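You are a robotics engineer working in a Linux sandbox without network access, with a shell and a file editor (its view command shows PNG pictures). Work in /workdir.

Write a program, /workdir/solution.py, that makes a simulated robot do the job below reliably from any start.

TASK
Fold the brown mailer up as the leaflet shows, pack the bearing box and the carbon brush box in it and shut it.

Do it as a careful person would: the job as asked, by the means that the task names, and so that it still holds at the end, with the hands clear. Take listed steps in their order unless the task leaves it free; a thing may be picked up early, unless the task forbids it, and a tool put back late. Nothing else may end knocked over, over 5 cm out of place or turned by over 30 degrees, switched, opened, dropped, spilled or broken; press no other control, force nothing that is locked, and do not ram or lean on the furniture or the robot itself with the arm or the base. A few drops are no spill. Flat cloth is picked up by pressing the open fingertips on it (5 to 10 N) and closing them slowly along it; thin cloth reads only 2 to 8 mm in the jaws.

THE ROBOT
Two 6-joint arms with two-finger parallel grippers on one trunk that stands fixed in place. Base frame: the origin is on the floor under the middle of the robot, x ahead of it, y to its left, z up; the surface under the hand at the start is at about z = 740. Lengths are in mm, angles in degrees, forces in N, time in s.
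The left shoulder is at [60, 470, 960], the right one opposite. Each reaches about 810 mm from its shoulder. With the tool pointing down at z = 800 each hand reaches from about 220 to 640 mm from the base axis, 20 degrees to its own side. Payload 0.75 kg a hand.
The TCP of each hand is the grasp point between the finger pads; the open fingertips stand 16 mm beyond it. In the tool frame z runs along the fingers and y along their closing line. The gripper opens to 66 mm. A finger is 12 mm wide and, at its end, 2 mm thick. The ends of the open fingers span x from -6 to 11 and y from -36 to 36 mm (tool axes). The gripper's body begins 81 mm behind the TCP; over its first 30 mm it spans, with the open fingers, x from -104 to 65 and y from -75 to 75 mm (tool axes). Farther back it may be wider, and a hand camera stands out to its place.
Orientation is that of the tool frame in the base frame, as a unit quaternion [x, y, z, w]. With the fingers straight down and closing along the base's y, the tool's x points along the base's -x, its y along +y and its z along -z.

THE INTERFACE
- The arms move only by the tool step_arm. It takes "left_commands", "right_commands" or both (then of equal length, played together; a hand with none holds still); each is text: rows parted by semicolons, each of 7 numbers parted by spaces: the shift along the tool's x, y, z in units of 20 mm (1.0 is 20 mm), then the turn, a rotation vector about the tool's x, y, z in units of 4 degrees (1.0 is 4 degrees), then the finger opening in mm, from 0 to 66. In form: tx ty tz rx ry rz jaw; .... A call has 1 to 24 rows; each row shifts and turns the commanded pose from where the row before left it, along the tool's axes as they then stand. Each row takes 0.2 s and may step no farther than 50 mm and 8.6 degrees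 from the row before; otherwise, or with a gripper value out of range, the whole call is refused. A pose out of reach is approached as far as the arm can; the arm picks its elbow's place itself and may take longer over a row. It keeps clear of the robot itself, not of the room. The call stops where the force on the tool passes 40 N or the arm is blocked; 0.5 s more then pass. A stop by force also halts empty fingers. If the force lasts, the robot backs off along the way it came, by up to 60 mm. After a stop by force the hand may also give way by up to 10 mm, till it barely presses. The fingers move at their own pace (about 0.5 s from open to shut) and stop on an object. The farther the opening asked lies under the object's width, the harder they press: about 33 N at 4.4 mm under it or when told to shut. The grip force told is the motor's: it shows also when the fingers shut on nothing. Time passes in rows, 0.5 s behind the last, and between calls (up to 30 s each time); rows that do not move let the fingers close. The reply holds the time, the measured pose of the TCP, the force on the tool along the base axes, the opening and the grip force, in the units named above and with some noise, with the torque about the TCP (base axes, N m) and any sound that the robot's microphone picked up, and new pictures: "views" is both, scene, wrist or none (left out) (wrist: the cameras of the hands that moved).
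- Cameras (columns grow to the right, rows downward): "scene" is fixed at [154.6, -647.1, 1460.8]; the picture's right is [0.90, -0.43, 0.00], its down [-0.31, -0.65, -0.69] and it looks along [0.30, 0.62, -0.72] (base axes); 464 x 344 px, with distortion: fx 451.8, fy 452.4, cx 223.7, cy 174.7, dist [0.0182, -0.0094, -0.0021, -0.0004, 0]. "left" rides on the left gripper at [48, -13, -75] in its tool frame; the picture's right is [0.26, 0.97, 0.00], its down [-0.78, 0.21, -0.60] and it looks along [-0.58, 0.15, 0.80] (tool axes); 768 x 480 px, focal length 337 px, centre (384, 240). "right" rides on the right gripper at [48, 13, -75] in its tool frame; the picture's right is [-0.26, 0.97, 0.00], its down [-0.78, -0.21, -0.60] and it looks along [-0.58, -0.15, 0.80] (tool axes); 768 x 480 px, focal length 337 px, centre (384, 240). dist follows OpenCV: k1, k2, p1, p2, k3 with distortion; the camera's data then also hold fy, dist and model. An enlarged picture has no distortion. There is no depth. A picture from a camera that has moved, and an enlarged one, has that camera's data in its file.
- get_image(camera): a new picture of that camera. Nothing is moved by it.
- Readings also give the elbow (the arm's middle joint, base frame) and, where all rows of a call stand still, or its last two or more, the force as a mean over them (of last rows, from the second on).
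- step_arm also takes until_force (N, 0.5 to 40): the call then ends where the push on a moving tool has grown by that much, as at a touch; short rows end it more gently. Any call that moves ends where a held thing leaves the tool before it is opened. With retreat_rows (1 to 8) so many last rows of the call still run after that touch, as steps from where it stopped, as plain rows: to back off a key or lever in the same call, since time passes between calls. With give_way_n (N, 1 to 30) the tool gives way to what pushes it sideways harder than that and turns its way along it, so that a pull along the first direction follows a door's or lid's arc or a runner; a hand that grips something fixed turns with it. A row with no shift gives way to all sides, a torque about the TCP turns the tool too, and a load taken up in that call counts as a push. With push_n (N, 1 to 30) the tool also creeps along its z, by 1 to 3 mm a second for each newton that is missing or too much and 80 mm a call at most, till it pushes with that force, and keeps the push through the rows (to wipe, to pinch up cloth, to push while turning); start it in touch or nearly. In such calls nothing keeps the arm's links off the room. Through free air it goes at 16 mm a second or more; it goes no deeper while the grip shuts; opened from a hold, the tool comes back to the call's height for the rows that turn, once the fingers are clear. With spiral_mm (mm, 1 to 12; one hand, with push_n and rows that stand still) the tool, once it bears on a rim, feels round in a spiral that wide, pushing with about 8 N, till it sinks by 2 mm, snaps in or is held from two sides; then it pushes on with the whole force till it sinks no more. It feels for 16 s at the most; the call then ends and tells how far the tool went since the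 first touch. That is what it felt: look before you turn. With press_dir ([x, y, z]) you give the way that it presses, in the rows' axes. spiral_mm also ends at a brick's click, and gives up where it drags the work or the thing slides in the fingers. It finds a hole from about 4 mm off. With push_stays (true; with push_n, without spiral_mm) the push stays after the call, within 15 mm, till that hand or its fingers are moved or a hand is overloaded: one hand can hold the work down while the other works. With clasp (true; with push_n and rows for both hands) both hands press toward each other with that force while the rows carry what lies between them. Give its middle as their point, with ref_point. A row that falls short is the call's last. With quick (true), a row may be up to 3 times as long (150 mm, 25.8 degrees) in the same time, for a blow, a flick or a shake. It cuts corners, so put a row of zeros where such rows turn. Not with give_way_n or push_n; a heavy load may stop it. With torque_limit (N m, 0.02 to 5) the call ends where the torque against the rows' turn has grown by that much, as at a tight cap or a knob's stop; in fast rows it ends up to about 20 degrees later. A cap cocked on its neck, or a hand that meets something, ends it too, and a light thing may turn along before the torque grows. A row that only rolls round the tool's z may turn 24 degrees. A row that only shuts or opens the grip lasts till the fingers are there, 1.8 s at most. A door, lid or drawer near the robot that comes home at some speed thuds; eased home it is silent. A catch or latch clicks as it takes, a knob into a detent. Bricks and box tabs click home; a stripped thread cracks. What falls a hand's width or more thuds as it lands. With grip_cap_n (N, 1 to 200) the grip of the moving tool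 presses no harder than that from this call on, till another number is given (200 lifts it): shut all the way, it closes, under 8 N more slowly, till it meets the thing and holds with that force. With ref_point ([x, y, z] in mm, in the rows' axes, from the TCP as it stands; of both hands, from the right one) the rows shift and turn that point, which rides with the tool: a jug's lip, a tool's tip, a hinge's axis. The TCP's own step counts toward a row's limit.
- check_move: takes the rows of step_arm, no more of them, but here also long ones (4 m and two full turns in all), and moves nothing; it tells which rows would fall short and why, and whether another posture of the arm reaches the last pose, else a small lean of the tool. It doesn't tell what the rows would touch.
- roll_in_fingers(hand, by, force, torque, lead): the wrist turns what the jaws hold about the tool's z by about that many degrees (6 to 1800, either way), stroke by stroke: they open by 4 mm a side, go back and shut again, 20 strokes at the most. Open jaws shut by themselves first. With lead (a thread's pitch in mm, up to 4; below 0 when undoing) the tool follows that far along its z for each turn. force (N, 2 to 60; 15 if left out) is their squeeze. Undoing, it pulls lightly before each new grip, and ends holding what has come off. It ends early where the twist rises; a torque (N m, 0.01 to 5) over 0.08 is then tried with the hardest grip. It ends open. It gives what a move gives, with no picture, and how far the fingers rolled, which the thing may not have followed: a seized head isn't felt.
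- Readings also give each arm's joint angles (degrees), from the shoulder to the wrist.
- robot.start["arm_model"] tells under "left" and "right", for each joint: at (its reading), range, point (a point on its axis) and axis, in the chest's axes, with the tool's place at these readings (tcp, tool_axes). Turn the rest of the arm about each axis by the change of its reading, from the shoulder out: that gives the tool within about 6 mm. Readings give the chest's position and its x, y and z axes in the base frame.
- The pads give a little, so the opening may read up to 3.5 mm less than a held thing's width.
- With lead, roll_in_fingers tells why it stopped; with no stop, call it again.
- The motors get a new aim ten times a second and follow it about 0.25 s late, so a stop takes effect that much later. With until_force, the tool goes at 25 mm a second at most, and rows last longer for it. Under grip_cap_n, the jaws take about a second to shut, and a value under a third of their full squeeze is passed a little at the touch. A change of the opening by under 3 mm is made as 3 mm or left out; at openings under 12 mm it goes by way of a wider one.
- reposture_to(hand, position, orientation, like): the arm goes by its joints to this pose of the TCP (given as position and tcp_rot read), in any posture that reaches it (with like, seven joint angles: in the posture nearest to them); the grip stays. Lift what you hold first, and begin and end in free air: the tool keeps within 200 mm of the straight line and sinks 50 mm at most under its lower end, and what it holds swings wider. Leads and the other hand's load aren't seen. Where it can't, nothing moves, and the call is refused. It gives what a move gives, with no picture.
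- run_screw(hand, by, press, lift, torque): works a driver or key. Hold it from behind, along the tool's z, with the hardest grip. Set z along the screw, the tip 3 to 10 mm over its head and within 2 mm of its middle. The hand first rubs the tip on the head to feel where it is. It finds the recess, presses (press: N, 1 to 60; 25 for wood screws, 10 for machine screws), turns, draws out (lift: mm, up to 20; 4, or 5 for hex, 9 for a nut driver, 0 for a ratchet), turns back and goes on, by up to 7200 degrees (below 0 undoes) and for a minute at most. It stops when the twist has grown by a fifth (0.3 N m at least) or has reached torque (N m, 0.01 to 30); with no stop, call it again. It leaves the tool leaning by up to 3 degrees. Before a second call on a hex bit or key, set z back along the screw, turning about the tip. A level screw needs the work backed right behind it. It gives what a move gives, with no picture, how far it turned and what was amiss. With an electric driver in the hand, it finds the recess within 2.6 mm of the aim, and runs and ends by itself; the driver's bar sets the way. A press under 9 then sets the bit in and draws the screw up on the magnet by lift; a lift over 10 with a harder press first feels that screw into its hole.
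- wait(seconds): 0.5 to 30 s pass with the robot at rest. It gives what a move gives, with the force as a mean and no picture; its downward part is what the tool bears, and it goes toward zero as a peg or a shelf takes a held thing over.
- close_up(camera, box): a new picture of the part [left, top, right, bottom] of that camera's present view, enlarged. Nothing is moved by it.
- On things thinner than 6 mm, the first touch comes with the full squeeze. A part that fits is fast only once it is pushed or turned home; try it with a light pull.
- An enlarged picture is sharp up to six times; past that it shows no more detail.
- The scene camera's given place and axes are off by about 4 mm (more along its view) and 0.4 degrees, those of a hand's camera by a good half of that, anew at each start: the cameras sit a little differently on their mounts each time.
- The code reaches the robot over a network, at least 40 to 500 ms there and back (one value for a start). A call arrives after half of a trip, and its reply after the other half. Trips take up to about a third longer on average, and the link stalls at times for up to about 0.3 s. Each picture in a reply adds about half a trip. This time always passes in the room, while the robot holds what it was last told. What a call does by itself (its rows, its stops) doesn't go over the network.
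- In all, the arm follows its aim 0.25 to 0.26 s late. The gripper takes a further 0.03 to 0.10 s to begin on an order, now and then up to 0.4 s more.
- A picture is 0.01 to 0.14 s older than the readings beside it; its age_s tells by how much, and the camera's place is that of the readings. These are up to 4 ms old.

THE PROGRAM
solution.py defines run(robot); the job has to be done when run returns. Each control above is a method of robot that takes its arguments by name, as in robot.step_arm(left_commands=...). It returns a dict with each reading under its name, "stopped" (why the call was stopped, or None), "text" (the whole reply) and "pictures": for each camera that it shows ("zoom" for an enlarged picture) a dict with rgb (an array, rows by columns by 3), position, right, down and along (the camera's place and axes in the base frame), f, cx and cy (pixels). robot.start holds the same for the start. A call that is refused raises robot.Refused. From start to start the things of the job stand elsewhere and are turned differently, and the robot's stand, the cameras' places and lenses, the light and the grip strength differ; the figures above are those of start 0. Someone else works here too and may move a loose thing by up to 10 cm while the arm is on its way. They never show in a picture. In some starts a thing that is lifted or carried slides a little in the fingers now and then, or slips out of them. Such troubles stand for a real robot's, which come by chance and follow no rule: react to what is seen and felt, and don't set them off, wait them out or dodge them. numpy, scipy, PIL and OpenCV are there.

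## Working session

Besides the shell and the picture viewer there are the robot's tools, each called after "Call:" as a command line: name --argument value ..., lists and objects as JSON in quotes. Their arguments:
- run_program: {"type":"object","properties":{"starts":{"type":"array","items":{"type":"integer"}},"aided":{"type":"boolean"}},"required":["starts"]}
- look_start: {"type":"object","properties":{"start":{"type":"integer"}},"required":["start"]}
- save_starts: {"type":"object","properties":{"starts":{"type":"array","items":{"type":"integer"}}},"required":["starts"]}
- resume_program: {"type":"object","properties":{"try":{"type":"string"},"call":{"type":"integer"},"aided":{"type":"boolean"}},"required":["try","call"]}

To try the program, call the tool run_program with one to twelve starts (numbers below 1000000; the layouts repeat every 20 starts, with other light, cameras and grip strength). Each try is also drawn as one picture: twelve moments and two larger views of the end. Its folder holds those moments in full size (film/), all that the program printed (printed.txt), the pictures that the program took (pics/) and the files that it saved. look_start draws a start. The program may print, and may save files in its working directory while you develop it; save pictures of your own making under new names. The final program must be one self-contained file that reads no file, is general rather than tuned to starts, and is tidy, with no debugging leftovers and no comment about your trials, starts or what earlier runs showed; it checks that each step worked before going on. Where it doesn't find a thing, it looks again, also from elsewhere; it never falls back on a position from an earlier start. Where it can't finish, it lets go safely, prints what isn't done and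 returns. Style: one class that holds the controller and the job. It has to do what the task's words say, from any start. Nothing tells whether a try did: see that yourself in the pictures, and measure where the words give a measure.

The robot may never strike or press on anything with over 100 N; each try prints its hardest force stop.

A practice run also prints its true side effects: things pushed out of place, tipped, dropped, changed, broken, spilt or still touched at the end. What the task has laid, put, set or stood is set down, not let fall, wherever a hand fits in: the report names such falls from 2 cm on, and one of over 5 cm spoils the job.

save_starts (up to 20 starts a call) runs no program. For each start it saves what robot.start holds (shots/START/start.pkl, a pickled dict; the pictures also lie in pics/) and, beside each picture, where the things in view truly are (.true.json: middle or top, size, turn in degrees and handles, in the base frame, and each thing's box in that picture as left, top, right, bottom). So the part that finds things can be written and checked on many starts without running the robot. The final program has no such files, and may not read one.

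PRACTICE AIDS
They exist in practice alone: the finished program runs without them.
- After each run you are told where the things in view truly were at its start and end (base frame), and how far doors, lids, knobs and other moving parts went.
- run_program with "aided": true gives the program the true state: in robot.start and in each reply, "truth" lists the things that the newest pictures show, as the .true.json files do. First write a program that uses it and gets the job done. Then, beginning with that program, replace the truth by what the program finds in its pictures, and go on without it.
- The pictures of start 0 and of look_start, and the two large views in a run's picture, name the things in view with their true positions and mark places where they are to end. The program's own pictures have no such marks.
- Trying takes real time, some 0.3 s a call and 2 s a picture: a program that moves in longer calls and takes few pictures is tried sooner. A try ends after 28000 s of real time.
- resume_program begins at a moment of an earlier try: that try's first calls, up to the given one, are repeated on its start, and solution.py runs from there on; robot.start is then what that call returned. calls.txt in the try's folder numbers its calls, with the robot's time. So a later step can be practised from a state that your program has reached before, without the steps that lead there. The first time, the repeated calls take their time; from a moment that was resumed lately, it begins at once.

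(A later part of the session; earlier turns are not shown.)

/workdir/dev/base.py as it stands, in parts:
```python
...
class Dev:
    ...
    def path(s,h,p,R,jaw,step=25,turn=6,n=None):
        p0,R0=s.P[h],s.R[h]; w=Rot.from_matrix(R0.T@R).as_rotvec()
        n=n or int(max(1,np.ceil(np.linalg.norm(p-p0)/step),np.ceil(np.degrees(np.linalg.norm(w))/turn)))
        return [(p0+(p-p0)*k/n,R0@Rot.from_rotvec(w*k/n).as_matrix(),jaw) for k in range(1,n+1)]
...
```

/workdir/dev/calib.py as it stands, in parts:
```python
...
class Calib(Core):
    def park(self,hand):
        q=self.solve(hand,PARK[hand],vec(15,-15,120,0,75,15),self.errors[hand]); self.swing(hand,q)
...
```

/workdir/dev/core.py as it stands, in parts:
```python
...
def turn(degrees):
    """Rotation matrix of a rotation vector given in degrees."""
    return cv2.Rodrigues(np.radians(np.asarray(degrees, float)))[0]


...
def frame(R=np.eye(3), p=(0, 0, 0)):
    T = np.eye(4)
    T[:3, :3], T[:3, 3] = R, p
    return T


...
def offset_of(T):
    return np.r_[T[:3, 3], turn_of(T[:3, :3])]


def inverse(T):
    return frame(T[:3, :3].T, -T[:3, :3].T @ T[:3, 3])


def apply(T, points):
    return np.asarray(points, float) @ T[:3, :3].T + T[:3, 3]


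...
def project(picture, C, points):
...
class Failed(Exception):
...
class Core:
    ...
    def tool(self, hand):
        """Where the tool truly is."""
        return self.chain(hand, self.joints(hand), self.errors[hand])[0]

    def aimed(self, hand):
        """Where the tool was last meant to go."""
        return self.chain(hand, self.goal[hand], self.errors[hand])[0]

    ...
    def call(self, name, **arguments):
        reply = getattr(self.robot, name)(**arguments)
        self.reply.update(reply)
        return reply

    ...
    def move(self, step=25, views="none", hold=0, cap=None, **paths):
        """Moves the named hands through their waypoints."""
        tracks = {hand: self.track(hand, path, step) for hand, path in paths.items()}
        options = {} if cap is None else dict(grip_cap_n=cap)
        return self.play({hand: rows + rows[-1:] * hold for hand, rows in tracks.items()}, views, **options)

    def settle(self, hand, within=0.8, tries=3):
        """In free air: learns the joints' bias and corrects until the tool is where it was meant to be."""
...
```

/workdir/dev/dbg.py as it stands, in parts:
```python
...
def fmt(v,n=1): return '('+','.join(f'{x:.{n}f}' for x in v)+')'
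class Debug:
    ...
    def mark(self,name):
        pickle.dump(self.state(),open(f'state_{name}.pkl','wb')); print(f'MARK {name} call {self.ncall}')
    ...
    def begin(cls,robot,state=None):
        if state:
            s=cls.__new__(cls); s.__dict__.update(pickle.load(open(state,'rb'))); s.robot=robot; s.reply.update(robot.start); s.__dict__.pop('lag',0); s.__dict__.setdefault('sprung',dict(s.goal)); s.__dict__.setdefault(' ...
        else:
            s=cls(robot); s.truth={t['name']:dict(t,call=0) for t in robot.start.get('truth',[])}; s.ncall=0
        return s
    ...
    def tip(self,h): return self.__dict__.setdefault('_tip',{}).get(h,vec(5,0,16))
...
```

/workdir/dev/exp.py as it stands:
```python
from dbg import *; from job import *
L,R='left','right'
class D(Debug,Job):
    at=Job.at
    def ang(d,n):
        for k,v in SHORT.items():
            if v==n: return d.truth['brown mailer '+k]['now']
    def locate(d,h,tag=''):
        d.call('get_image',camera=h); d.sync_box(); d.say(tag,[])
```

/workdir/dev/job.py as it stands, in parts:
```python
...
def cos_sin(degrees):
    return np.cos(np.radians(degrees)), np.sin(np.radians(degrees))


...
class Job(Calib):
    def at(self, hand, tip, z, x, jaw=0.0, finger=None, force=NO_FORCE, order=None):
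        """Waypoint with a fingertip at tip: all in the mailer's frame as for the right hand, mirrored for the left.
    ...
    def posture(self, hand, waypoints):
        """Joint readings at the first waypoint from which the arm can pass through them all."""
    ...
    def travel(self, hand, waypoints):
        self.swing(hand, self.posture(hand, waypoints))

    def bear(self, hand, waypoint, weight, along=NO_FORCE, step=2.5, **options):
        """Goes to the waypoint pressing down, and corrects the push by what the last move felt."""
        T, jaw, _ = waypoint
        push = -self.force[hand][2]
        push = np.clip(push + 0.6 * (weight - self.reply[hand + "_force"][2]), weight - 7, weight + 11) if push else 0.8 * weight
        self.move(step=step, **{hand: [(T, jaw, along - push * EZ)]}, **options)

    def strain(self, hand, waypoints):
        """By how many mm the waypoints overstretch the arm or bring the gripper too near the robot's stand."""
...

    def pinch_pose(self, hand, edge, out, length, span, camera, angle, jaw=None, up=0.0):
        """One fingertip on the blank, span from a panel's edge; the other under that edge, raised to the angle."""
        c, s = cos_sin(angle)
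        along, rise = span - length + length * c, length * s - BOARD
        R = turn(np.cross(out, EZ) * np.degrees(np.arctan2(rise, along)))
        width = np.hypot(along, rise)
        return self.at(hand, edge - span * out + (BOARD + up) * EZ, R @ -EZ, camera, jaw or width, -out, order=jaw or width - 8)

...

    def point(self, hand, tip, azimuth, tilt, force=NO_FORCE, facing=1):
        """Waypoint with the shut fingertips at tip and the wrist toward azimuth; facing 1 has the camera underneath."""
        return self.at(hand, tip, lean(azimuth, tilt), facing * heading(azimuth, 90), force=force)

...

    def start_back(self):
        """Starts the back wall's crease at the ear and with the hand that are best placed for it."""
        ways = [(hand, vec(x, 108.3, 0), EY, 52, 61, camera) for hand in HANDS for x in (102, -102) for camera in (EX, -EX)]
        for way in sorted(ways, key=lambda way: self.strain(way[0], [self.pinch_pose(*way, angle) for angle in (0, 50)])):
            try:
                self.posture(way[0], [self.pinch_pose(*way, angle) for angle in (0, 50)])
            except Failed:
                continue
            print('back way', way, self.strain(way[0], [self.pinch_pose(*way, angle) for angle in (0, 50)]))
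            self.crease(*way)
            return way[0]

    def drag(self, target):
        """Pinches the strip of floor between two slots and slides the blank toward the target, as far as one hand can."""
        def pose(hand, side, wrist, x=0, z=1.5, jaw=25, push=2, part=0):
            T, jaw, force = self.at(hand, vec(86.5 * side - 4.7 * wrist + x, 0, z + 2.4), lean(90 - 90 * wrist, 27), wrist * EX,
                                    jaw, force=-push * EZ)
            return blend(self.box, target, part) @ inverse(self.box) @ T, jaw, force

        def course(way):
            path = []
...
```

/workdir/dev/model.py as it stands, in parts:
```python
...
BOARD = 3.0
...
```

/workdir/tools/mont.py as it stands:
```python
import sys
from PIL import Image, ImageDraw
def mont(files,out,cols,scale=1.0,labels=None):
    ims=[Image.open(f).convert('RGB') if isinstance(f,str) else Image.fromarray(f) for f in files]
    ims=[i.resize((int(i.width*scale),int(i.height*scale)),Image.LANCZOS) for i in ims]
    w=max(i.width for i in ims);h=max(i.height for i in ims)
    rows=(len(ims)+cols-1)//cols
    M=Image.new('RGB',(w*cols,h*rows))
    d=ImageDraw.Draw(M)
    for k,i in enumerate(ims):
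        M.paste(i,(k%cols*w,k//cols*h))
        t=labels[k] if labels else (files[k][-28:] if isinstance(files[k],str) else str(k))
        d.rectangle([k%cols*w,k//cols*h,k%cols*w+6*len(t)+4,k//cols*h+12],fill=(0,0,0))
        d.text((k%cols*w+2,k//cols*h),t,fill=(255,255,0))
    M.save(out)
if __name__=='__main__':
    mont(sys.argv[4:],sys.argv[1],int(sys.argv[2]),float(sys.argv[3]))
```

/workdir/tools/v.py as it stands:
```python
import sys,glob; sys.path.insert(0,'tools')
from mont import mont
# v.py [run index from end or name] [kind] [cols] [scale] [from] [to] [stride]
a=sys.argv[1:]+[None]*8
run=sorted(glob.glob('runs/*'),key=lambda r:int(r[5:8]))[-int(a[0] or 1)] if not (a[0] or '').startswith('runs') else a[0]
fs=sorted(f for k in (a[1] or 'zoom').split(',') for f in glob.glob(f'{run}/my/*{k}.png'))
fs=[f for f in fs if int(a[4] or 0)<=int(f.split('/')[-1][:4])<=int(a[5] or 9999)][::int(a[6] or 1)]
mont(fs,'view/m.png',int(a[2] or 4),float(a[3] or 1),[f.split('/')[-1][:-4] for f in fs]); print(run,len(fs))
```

Call:
resume_program --try "runs/038_start17" --call 40 --aided true

```text
start 17: the program crashed; ended at 181 s after 74 calls; force stops 0; side effects: none; picture: runs/040_start17/film.png
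truly, at the start (base frame, mm): brown mailer middle [345.0, 23.0, 741.0], turned -87.0 degrees; bearing box middle [443.0, 352.0, 749.0], turned 171.0 degrees; brown mailer inside top [349.0, 24.0, 743.0], turned -87.0 degrees; carbon brush box middle [431.0, -275.0, 748.0], turned 22.0 degrees; brown mailer right outer wall middle [352.0, -97.0, 741.0], turned to -0.0 degrees (shut 90.0, open 0.0); brown mailer right wall top middle [354.0, -128.0, 741.0], turned to 0.0 degrees (shut 90.0, open 0.0); brown mailer right inner wall middle [356.0, -159.0, 741.0], turned to 0.0 degrees (shut 90.0, open 0.0); brown mailer right front ear middle [269.0, -96.0, 741.0], turned to -0.0 degrees (shut 90.0, open 0.0); brown mailer right back ear middle [434.0, -86.0, 741.0], turned to 0.0 degrees (shut 90.0, open 0.0); brown mailer front wall middle [262.0, 19.0, 741.0], turned to 0.0 degrees (shut 90.0, open 0.0); brown mailer back wall middle [429.0, 28.0, 741.0], turned to -0.0 degrees (shut 90.0, open 0.0); brown mailer left inner wall middle [335.0, 205.0, 741.0], turned to 0.0 degrees (shut 90.0, open 0.0); brown mailer right lid wing middle [518.0, -69.0, 741.0], turned to 0.0 degrees (shut 90.0, open 0.0); brown mailer left wall top middle [337.0, 175.0, 741.0], turned to 0.0 degrees (shut 90.0, open 0.0); brown mailer left back ear middle [421.0, 143.0, 741.0], turned to 0.0 degrees (shut 90.0, open 0.0); brown mailer left outer wall middle [338.0, 144.0, 741.0], turned to -0.0 degrees (shut 90.0, open 0.0)
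truly, at the end (base frame, mm): brown mailer middle [379.0, 13.0, 742.0], turned -80.0 degrees; bearing box middle [443.0, 352.0, 749.0], turned 171.0 degrees; carbon brush box middle [431.0, -275.0, 748.0], turned 22.0 degrees; black plug middle [310.0, -368.0, 770.0], turned -90.0 degrees; green plug middle [348.0, -368.0, 770.0], turned -90.0 degrees; brown plug middle [386.0, -368.0, 770.0], turned -90.0 degrees; blue plug middle [424.0, -368.0, 770.0], turned -90.0 degrees; folded work shorts middle [412.0, 587.0, 764.0], turned -89.0 degrees; brown mailer left inner wall middle [346.0, 192.0, 746.0], turned to 8.2 degrees (shut 90.0, open 0.0); folded work shorts middle [403.0, 582.0, 748.0], turned -91.0 degrees; brown mailer left wall top middle [352.0, 162.0, 742.0], turned to 0.3 degrees (shut 90.0, open 0.0); brown mailer right inner wall middle [412.0, -166.0, 742.0], turned to -0.8 degrees (shut 90.0, open 0.0); brown mailer left outer wall middle [357.0, 132.0, 742.0], turned to 0.0 degrees (shut 90.0, open 0.0); brown mailer right wall top middle [406.0, -136.0, 742.0], turned to 0.8 degrees (shut 90.0, open 0.0); brown mailer right front ear middle [318.0, -115.0, 742.0], turned to 0.0 degrees (shut 90.0, open 0.0); brown mailer right outer wall middle [401.0, -106.0, 742.0], turned to -0.1 degrees (shut 90.0, open 0.0)
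truly, parts that move: brown mailer right outer wall turns from 90 (shut) to 0 (open) degrees: -0 at the start, -0.2 to 0.1 on the way, -0.1 at the end; brown mailer right wall top turns from 90 (shut) to 0 (open) degrees: 0 at the start, 0 to 8 on the way, 0.8 at the end; brown mailer right inner wall turns from 90 (shut) to 0 (open) degrees: 0 at the start, -0.8 to 14.1 on the way, -0.8 at the end; brown mailer right front ear turns from 90 (shut) to 0 (open) degrees: -0 at the start, -0 to -0 on the way, 0 at the end; brown mailer right back ear turns from 90 (shut) to 0 (open) degrees: 0 at the start, 0 to 0 on the way, -0 at the end; brown mailer front wall turns from 90 (shut) to 0 (open) degrees: 0 at the start, 0 to 0.4 on the way, 0.4 at the end; brown mailer back wall turns from 90 (shut) to 0 (open) degrees: -0 at the start, -0 to 21.1 on the way, 8 at the end; brown mailer left inner wall turns from 90 (shut) to 0 (open) degrees: 0 at the start, 0 to 8.2 on the way, 8.2 at the end
back way ('left', array([102. , 108.3,   0. ]), array([0., 1., 0.]), 52, 61, array([1., 0., 0.])) -37.57612725502912
61.0 3:59/11/17 6:59/10/19 12:58/12/20 18:58/12/23 24:57/12/24 30:48/0/25
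55 back pre B3 lfe1 L-1 box[334, 24, 742]-87 
drag ('left', 1, 1) 11
68 dragged B8 lfe1 L2 box[373, 15, 741]-80 
drag ('left', 1, 1) 11
81 dragged B8 lfe1 L3 box[382, 14, 742]-79 
60.5 3:60/11/20 6:60/10/20 12:60/10/21 18:60/10/23 24:59/12/25 30:59/10/24 36:54/2/23
98 side pre B8 lfe1 li8 L2 box[381, 7, 742]-80 
62.8 3:62/10/19 6:60/10/21 12:60/10/21 18:60/12/25 24:56/3/22
113 side pre B8 L2 ri-1 rt1 box[379, 13, 742]-80 
Traceback (most recent call last):
  File "solution.py", line 11, in run
    d.crease(R,vec(72,-111.4,0),-EY,55,63,EX); d.locate(R,'front pre'); d.mark('pre')
    ~~~~~~~~^^^^^^^^^^^^^^^^^^^^^^^^^^^^^^^^^
  File "/workdir/dev/job.py", line 86, in crease
    self.travel(hand, [pose(0, 66, 110), pose(0, 66), pose(peak)])
    ~~~~~~~~~~~^^^^^^^^^^^^^^^^^^^^^^^^^^^^^^^^^^^^^^^^^^^^^^^^^^^
  File "/workdir/dev/job.py", line 51, in travel
    self.swing(hand, self.posture(hand, waypoints))
                     ~~~~~~~~~~~~^^^^^^^^^^^^^^^^^
  File "/workdir/dev/job.py", line 47, in posture
    raise Failed(f"the {hand} hand can't reach its work")
core.Failed: the right hand can't reach its work
```

```bash
cd /workdir; cat > solution.py <<'E'
import sys; sys.path.insert(0,'/workdir/dev')
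from exp import *
def run(robot):
    d=D.begin(robot,'/workdir/runs/038_start17/state_cal.pkl'); h=L
    def pose(a,jaw=None,up=0): return d.pinch_pose(h,vec(207.4,0,0),EX,57,63,-EY,a,jaw,up)
    def st(a): 
        r=d.reply; w=r[h+'_grip_width']; s=np.sign(d.tip(h)[1]); B=inverse(d.box)@d.tool(h)
        u=project(dict(f=337,cx=384,cy=240),d.mount[h],vec(5,-s*w/2,16)); d.call('close_up',camera=h,box=[int(v) for v in(u[0]-48,u[1]-30,u[0]+48,u[1]+30)])
        print(a,f"{d.ang('lt'):.1f}+{d.ang('li'):.1f} w{w} f{r[h+'_finger_force']:.0f} N{r[h+'_force'][2]:.0f}",fmt(apply(B,[5,s*w/2,16])),fmt(apply(B,[5,-s*w/2,16])),d.truth['brown mailer']['centre'],fmt(B[:3,0],2))
    d.travel(h,[pose(0,66,110),pose(0,66),pose(40)])
    d.move(cap=5,left=[pose(0,66,40),pose(0,66,8)])
    d.move(step=2,left=[pose(0,66,3),pose(0,66)]); d.bear(h,pose(0,66),18); d.bear(h,pose(0),20,hold=5,cap=6); st(0)
    for a in (4,8,12,16,20,24,28,32,36,40,44):
        try: d.bear(h,pose(a),20,cap=11)
        except Slipped: print('slip')
        st(a)
        if d.reply[h+'_finger_force']<2: break
E
```

```text
(no output)
```

Call:
resume_program --try "runs/038_start17" --call 40 --aided true

```text
start 17: the program ran to its end; ended at 92 s after 28 calls; force stops 0; side effects: mailer left roll is still touched; mailer left inner is still touched; picture: runs/041_start17/film.png
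truly, at the start (base frame, mm): brown mailer middle [345.0, 23.0, 741.0], turned -87.0 degrees; bearing box middle [443.0, 352.0, 749.0], turned 171.0 degrees; brown mailer inside top [349.0, 24.0, 743.0], turned -87.0 degrees; carbon brush box middle [431.0, -275.0, 748.0], turned 22.0 degrees; brown mailer right outer wall middle [352.0, -97.0, 741.0], turned to -0.0 degrees (shut 90.0, open 0.0); brown mailer right wall top middle [354.0, -128.0, 741.0], turned to 0.0 degrees (shut 90.0, open 0.0); brown mailer right inner wall middle [356.0, -159.0, 741.0], turned to 0.0 degrees (shut 90.0, open 0.0); brown mailer right front ear middle [269.0, -96.0, 741.0], turned to -0.0 degrees (shut 90.0, open 0.0); brown mailer right back ear middle [434.0, -86.0, 741.0], turned to 0.0 degrees (shut 90.0, open 0.0); brown mailer front wall middle [262.0, 19.0, 741.0], turned to 0.0 degrees (shut 90.0, open 0.0); brown mailer back wall middle [429.0, 28.0, 741.0], turned to -0.0 degrees (shut 90.0, open 0.0); brown mailer left inner wall middle [335.0, 205.0, 741.0], turned to 0.0 degrees (shut 90.0, open 0.0); brown mailer right lid wing middle [518.0, -69.0, 741.0], turned to 0.0 degrees (shut 90.0, open 0.0); brown mailer left wall top middle [337.0, 175.0, 741.0], turned to 0.0 degrees (shut 90.0, open 0.0); brown mailer left back ear middle [421.0, 143.0, 741.0], turned to 0.0 degrees (shut 90.0, open 0.0); brown mailer left outer wall middle [338.0, 144.0, 741.0], turned to -0.0 degrees (shut 90.0, open 0.0)
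truly, at the end (base frame, mm): brown mailer middle [346.0, 23.0, 742.0], turned -87.0 degrees; bearing box middle [443.0, 352.0, 749.0], turned 171.0 degrees; brown mailer inside top [350.0, 23.0, 743.0], turned -87.0 degrees; carbon brush box middle [431.0, -275.0, 748.0], turned 22.0 degrees; brown mailer left inner wall middle [335.0, 197.0, 761.0], turned to 38.0 degrees (shut 90.0, open 0.0); brown mailer left wall top middle [337.0, 175.0, 742.0], turned to 6.4 degrees (shut 90.0, open 0.0); brown mailer left outer wall middle [338.0, 144.0, 741.0], turned to -0.2 degrees (shut 90.0, open 0.0); brown mailer left back ear middle [421.0, 143.0, 742.0], turned to 0.0 degrees (shut 90.0, open 0.0); brown mailer back wall middle [430.0, 28.0, 742.0], turned to 0.0 degrees (shut 90.0, open 0.0); brown mailer front wall middle [262.0, 18.0, 742.0], turned to -0.0 degrees (shut 90.0, open 0.0); black plug middle [310.0, -368.0, 770.0], turned -90.0 degrees; green plug middle [348.0, -368.0, 770.0], turned -90.0 degrees; brown plug middle [386.0, -368.0, 770.0], turned -90.0 degrees; brown mailer lid middle [512.0, 33.0, 742.0], turned to -0.0 degrees (shut 90.0, open 0.0); blue plug middle [424.0, -368.0, 770.0], turned -90.0 degrees; brown mailer right outer wall middle [353.0, -98.0, 742.0], turned to 0.0 degrees (shut 90.0, open 0.0)
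truly, parts that move: brown mailer right outer wall turns from 90 (shut) to 0 (open) degrees: -0 at the start, -0 to -0 on the way, 0 at the end; brown mailer right wall top turns from 90 (shut) to 0 (open) degrees: 0 at the start, 0 to 0 on the way, 0 at the end; brown mailer right inner wall turns from 90 (shut) to 0 (open) degrees: 0 at the start, 0 to 0 on the way, 0 at the end; brown mailer right front ear turns from 90 (shut) to 0 (open) degrees: -0 at the start, -0 to -0 on the way, -0 at the end; brown mailer right back ear turns from 90 (shut) to 0 (open) degrees: 0 at the start, 0 to 0 on the way, 0 at the end; brown mailer front wall turns from 90 (shut) to 0 (open) degrees: 0 at the start, 0 to 0 on the way, -0 at the end; brown mailer back wall turns from 90 (shut) to 0 (open) degrees: -0 at the start, -0 to -0 on the way, 0 at the end; brown mailer left inner wall turns from 90 (shut) to 0 (open) degrees: 0 at the start, 0 to 38 on the way, 38 at the end
0 0.5+-0.0 w58.0 f6 N16 (-149.5,-0.2,3.0) (-207.5,-0.5,0.4) [345.0, 24.0, 742.0] (0.01,-1.00,0.00)
4 2.3+1.9 w58.0 f6 N17 (-149.5,-0.2,3.2) (-207.5,-0.6,4.1) [345.0, 24.0, 742.0] (0.01,-1.00,-0.00)
8 3.9+4.3 w58.0 f5 N17 (-149.5,-0.2,3.0) (-207.3,-0.6,7.7) [345.0, 24.0, 742.0] (0.01,-1.00,0.00)
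12 5.0+7.1 w57.5 f8 N16 (-149.8,-0.1,2.8) (-206.7,-0.6,11.2) [345.0, 24.0, 741.0] (0.01,-1.00,0.00)
16 6.0+9.9 w56.8 f8 N18 (-150.5,-0.1,2.9) (-206.0,-0.5,14.7) [345.0, 24.0, 742.0] (0.01,-1.00,0.00)
20 6.9+12.8 w56.5 f6 N20 (-150.4,-0.1,3.1) (-204.8,-0.6,18.3) [345.0, 24.0, 741.0] (0.01,-1.00,0.00)
24 8.7+14.7 w56.5 f7 N20 (-150.3,0.0,3.3) (-203.6,-0.4,21.8) [345.0, 24.0, 741.0] (0.01,-1.00,-0.00)
28 9.0+18.6 w56.0 f6 N21 (-150.3,-0.1,3.7) (-202.0,-0.5,25.4) [345.0, 24.0, 742.0] (0.01,-1.00,0.00)
32 9.0+22.7 w55.8 f5 N21 (-150.4,0.2,3.7) (-200.3,-0.3,28.7) [345.0, 24.0, 741.0] (0.01,-1.00,0.01)
36 9.0+27.0 w55.5 f4 N20 (-150.4,0.1,3.7) (-198.3,-0.4,31.7) [345.0, 23.0, 742.0] (0.01,-1.00,0.01)
40 6.4+33.9 w55.2 f4 N20 (-150.2,-0.0,3.7) (-195.8,-0.5,34.7) [346.0, 23.0, 742.0] (0.01,-1.00,0.00)
44 6.4+38.0 w54.8 f6 N22 (-150.1,0.3,3.8) (-193.1,-0.1,37.6) [346.0, 23.0, 742.0] (0.01,-1.00,0.00)
```

```bash
cd /workdir; python tools/v.py 1 zoom 4 0.5
```

```text
runs/041_start17 12
```

View /workdir/view/m.png

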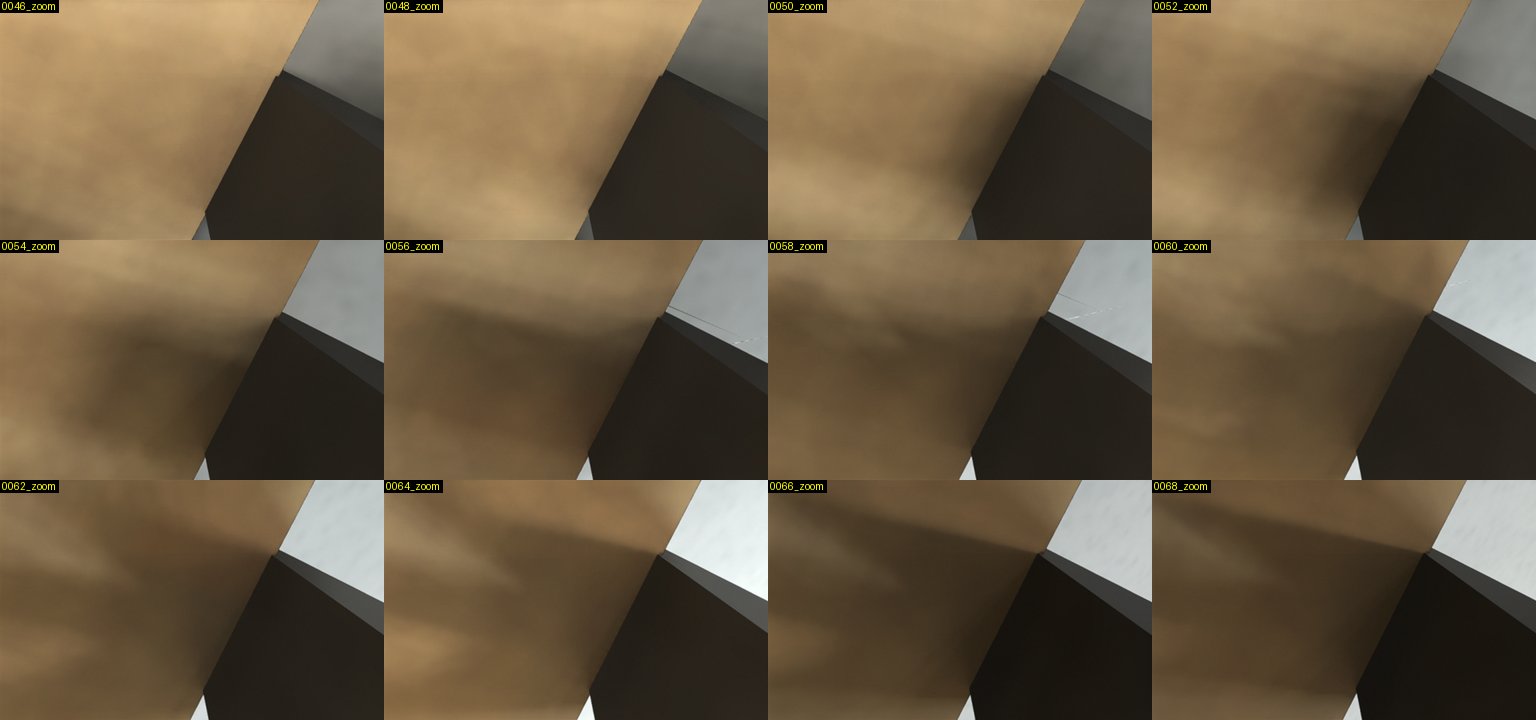

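```bash
cd /workdir
python - <<'E'
s=open('dev/job.py').read()
a=s.index("    def pinch_pose(self"); b=s.index("    def point(self")
s=s[:a]+'''    def best_way(self, ways, course):
        """Of the ways (hand first) to run a course, the one that the arm can run with the least strain."""
        for way in sorted(ways, key=lambda way: self.strain(way[0], course(*way))):
            try:
                self.posture(way[0], course(*way))
                return way
            except Failed:
                pass
        raise Failed("no hand can reach the work")

    def crease(self, sites, out, length, span, peak=54, cap=8, N=25, H=2):
        """Starts a flat panel: one fingertip presses inside its crease, the other pinches its edge, and the hand rolls."""
        def pose(hand, edge, facing, angle, shift=0.0, up=0.0, push=0.0):
            c, s = cos_sin(angle)
            along, rise = span - length + length * c, length * s - BOARD
            R = turn(np.cross(out, EZ) * np.degrees(np.arctan2(rise, along)))
            return self.at(hand, edge + (shift - span) * out + (BOARD + up - min(0, length * s)) * EZ, R @ -EZ,
                           facing * np.cross(out, EZ), np.hypot(along, rise), -out, -push * EZ)

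        def grip():
            return self.reply[hand + "_grip_width"] if self.reply[hand + "_finger_force"] > 1.5 else 0

        way = self.best_way([(*site, facing) for site in sites for facing in (1, -1)],
                            lambda *way: [pose(*way, 0, 5, 110), pose(*way, 0), pose(*way, peak)])
        hand = way[0]
        inward = -self.box[:3, :3] @ (out * (SIDE[hand], 1, 1))
        self.travel(hand, [pose(*way, 0, 5, 110), pose(*way, 0), pose(*way, peak)])
        self.move(cap=cap, **{hand: [pose(*way, -2, 5, 40), pose(*way, -2, 5, 6)]})
        self.settle(hand)
        self.move(step=2, **{hand: [pose(*way, -2, 5, 0, 4), pose(*way, -2, -5, 0, 4), pose(*way, -2, -3, 0, 4)]})
        self.bear(hand, pose(*way, 1, -3), N)
        angle, log, width = 0, [way[0], way[2]], pose(*way, 0)[1]
        try:
            while angle < peak and width > pose(*way, angle)[1] - 7:
                before, angle = pose(*way, angle)[1], angle + (2 if angle < 2 else 4)
                T, after, _ = pose(*way, angle, -3)
                self.bear(hand, (T, width + after - before - 4.5, None), N, inward * H, hold=2 * (angle < 4))
                width = grip()
                log.append(f"{angle}:{self.reply[hand + '_grip_width']:.0f}/{self.reply[hand + '_finger_force']:.0f}/{self.reply[hand + '_force'][2]:.0f}")
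        except Slipped:
            log.append('slip')
        print(*log)
        T, jaw = self.aimed(hand), min(66, self.reply[hand + "_grip_width"] + 4)
        self.move(cap=200, hold=1, **{hand: [(T, jaw, -14 * EZ)]})
        self.move(step=5, **{hand: [(frame(p=8 * EZ) @ T, jaw, NO_FORCE)]})
        self.move(step=15, **{hand: [pose(*way, angle, 0, 40), pose(*way, angle / 2, 0, 110)]})
        return hand

'''+s[b:]
a=s.index("    def start_back(self"); b=s.index("    def drag(self")
s=s[:a]+s[b:]
open('dev/job.py','w').write(s)
E
cat > solution.py <<'E'
import sys; sys.path.insert(0,'/workdir/dev')
from exp import *
def run(robot):
    d=D.begin(robot,'/workdir/runs/038_start17/state_cal.pkl')
    h=d.crease([(h,vec(x,108.3,0)) for h in HANDS for x in(102,-102)],EY,52,64); d.locate(h,'back pre'); d.park(h)
    goal=d.W@frame(turn([0,0,-78]),[390,np.clip(d.box[1,3],-15,15),740])
    for _ in range(2):
        h=d.drag(goal); d.locate(h,'dragged'); d.park(h); g=offset_of(inverse(d.box)@goal)
        if np.abs(g[:2]).max()<7 and abs(g[5])<4: break
    for h in HANDS: d.crease([(h,vec(207.4,0,0))],EX,56,64); d.locate(h,'side pre'); d.park(h)
    h=d.crease([(h,vec(60,-111.4,0)) for h in HANDS],-EY,55,64); d.locate(h,'front pre'); d.park(h); d.mark('pre')
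E
```

```text
(no output)
```

Call:
resume_program --try "runs/038_start17" --call 40 --aided true

```text
start 17: the program ran to its end; ended at 233 s after 102 calls; force stops 0; side effects: none; picture: runs/042_start17/film.png
truly, at the start (base frame, mm): brown mailer middle [345.0, 23.0, 741.0], turned -87.0 degrees; bearing box middle [443.0, 352.0, 749.0], turned 171.0 degrees; brown mailer inside top [349.0, 24.0, 743.0], turned -87.0 degrees; carbon brush box middle [431.0, -275.0, 748.0], turned 22.0 degrees; brown mailer right outer wall middle [352.0, -97.0, 741.0], turned to -0.0 degrees (shut 90.0, open 0.0); brown mailer right wall top middle [354.0, -128.0, 741.0], turned to 0.0 degrees (shut 90.0, open 0.0); brown mailer right inner wall middle [356.0, -159.0, 741.0], turned to 0.0 degrees (shut 90.0, open 0.0); brown mailer right front ear middle [269.0, -96.0, 741.0], turned to -0.0 degrees (shut 90.0, open 0.0); brown mailer right back ear middle [434.0, -86.0, 741.0], turned to 0.0 degrees (shut 90.0, open 0.0); brown mailer front wall middle [262.0, 19.0, 741.0], turned to 0.0 degrees (shut 90.0, open 0.0); brown mailer back wall middle [429.0, 28.0, 741.0], turned to -0.0 degrees (shut 90.0, open 0.0); brown mailer left inner wall middle [335.0, 205.0, 741.0], turned to 0.0 degrees (shut 90.0, open 0.0); brown mailer right lid wing middle [518.0, -69.0, 741.0], turned to 0.0 degrees (shut 90.0, open 0.0); brown mailer left wall top middle [337.0, 175.0, 741.0], turned to 0.0 degrees (shut 90.0, open 0.0); brown mailer left back ear middle [421.0, 143.0, 741.0], turned to 0.0 degrees (shut 90.0, open 0.0); brown mailer left outer wall middle [338.0, 144.0, 741.0], turned to -0.0 degrees (shut 90.0, open 0.0)
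truly, at the end (base frame, mm): brown mailer middle [365.0, 11.0, 741.0], turned -83.0 degrees; bearing box middle [443.0, 352.0, 749.0], turned 171.0 degrees; carbon brush box middle [431.0, -275.0, 748.0], turned 22.0 degrees; black plug middle [310.0, -368.0, 770.0], turned -90.0 degrees; green plug middle [348.0, -368.0, 770.0], turned -90.0 degrees; brown plug middle [386.0, -368.0, 770.0], turned -90.0 degrees; blue plug middle [424.0, -368.0, 770.0], turned -90.0 degrees; folded work shorts middle [412.0, 587.0, 764.0], turned -89.0 degrees; folded work shorts middle [403.0, 582.0, 748.0], turned -91.0 degrees; brown mailer right inner wall middle [386.0, -168.0, 753.0], turned to 23.9 degrees (shut 90.0, open 0.0); brown mailer right wall top middle [382.0, -140.0, 742.0], turned to 1.0 degrees (shut 90.0, open 0.0); brown mailer left outer wall middle [350.0, 131.0, 742.0], turned to 0.3 degrees (shut 90.0, open 0.0); brown mailer right front ear middle [296.0, -113.0, 742.0], turned to 0.6 degrees (shut 90.0, open 0.0); brown mailer left front ear middle [269.0, 115.0, 742.0], turned to 0.6 degrees (shut 90.0, open 0.0); brown mailer left back ear middle [433.0, 134.0, 742.0], turned to 0.6 degrees (shut 90.0, open 0.0); brown mailer right outer wall middle [379.0, -110.0, 742.0], turned to 0.1 degrees (shut 90.0, open 0.0)
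truly, parts that move: brown mailer right outer wall turns from 90 (shut) to 0 (open) degrees: -0 at the start, -4.1 to 0.1 on the way, 0.1 at the end; brown mailer right wall top turns from 90 (shut) to 0 (open) degrees: 0 at the start, 0 to 13.3 on the way, 1 at the end; brown mailer right inner wall turns from 90 (shut) to 0 (open) degrees: 0 at the start, 0 to 54.8 on the way, 23.9 at the end; brown mailer right front ear turns from 90 (shut) to 0 (open) degrees: -0 at the start, -0 to 0.8 on the way, 0.6 at the end; brown mailer right back ear turns from 90 (shut) to 0 (open) degrees: 0 at the start, 0 to 0.1 on the way, 0.1 at the end; brown mailer front wall turns from 90 (shut) to 0 (open) degrees: 0 at the start, 0 to 12.4 on the way, 0.1 at the end; brown mailer back wall turns from 90 (shut) to 0 (open) degrees: -0 at the start, -0.8 to 11.5 on the way, -0 at the end; brown mailer left inner wall turns from 90 (shut) to 0 (open) degrees: 0 at the start, 0 to 24.1 on the way, 24.1 at the end
left 1 2:65/8/19 6:65/7/17 10:65/6/18 14:64/8/24 18:58/0/24
54 back pre  box[344, 23, 742]-86 
drag ('left', 1, 1) 11
67 dragged  box[370, 14, 742]-82 
drag ('left', 1, 1) 11
78 dragged  box[370, 14, 742]-82 
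left -1 2:62/5/20 6:62/8/23 10:61/8/25 14:61/7/23 18:61/7/26 22:60/9/26 26:60/8/25 30:60/7/26 34:60/6/25 38:59/7/26 42:59/6/25 46:58/6/25 50:57/7/24 54:56/8/25
104 side pre li24 lo1 lt1 box[366, 13, 742]-84 
right -1 2:62/6/20 6:62/8/20 10:62/8/24 14:62/7/25 18:62/7/24 22:62/7/26 26:61/8/26 30:61/7/26 34:60/8/26 38:60/7/26 42:59/6/26 46:58/7/26 50:58/7/25 54:57/7/26
127 side pre ri24 rt1 box[364, 11, 741]-83 
left -1 2:62/4/18 6:61/8/23 10:61/8/22 14:61/7/25 18:56/0/23
141 front pre rt1 box[365, 11, 741]-83 
MARK pre call 142
```

```bash
cd /workdir; ls; ls dev tools; wc -l dev/*.py tools/*.py solution.py
```

```text
dev
pics
runs
shots
solution.py
start0
tools
view
dev:
__pycache__
base.py
calib.py
core.py
dbg.py
exp.py
flat.py
job.py
model.py

tools:
a1.py
a2.py
cal1.py
cal2.py
cal3.py
env.py
force.py
geo.py
grip.py
kp.py
lag.py
lag2.py
log.py
mont.py
rect.py
v.py
   84 dev/base.py
   38 dev/calib.py
  324 dev/core.py
   61 dev/dbg.py
    9 dev/exp.py
   65 dev/flat.py
  232 dev/job.py
   46 dev/model.py
   14 tools/a1.py
   21 tools/a2.py
   27 tools/cal1.py
   35 tools/cal2.py
   29 tools/cal3.py
   11 tools/env.py
   16 tools/force.py
   69 tools/geo.py
   33 tools/grip.py
   32 tools/kp.py
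   24 tools/lag.py
   24 tools/lag2.py
   16 tools/log.py
   17 tools/mont.py
   28 tools/rect.py
    8 tools/v.py
   11 solution.py
 1274 total
```

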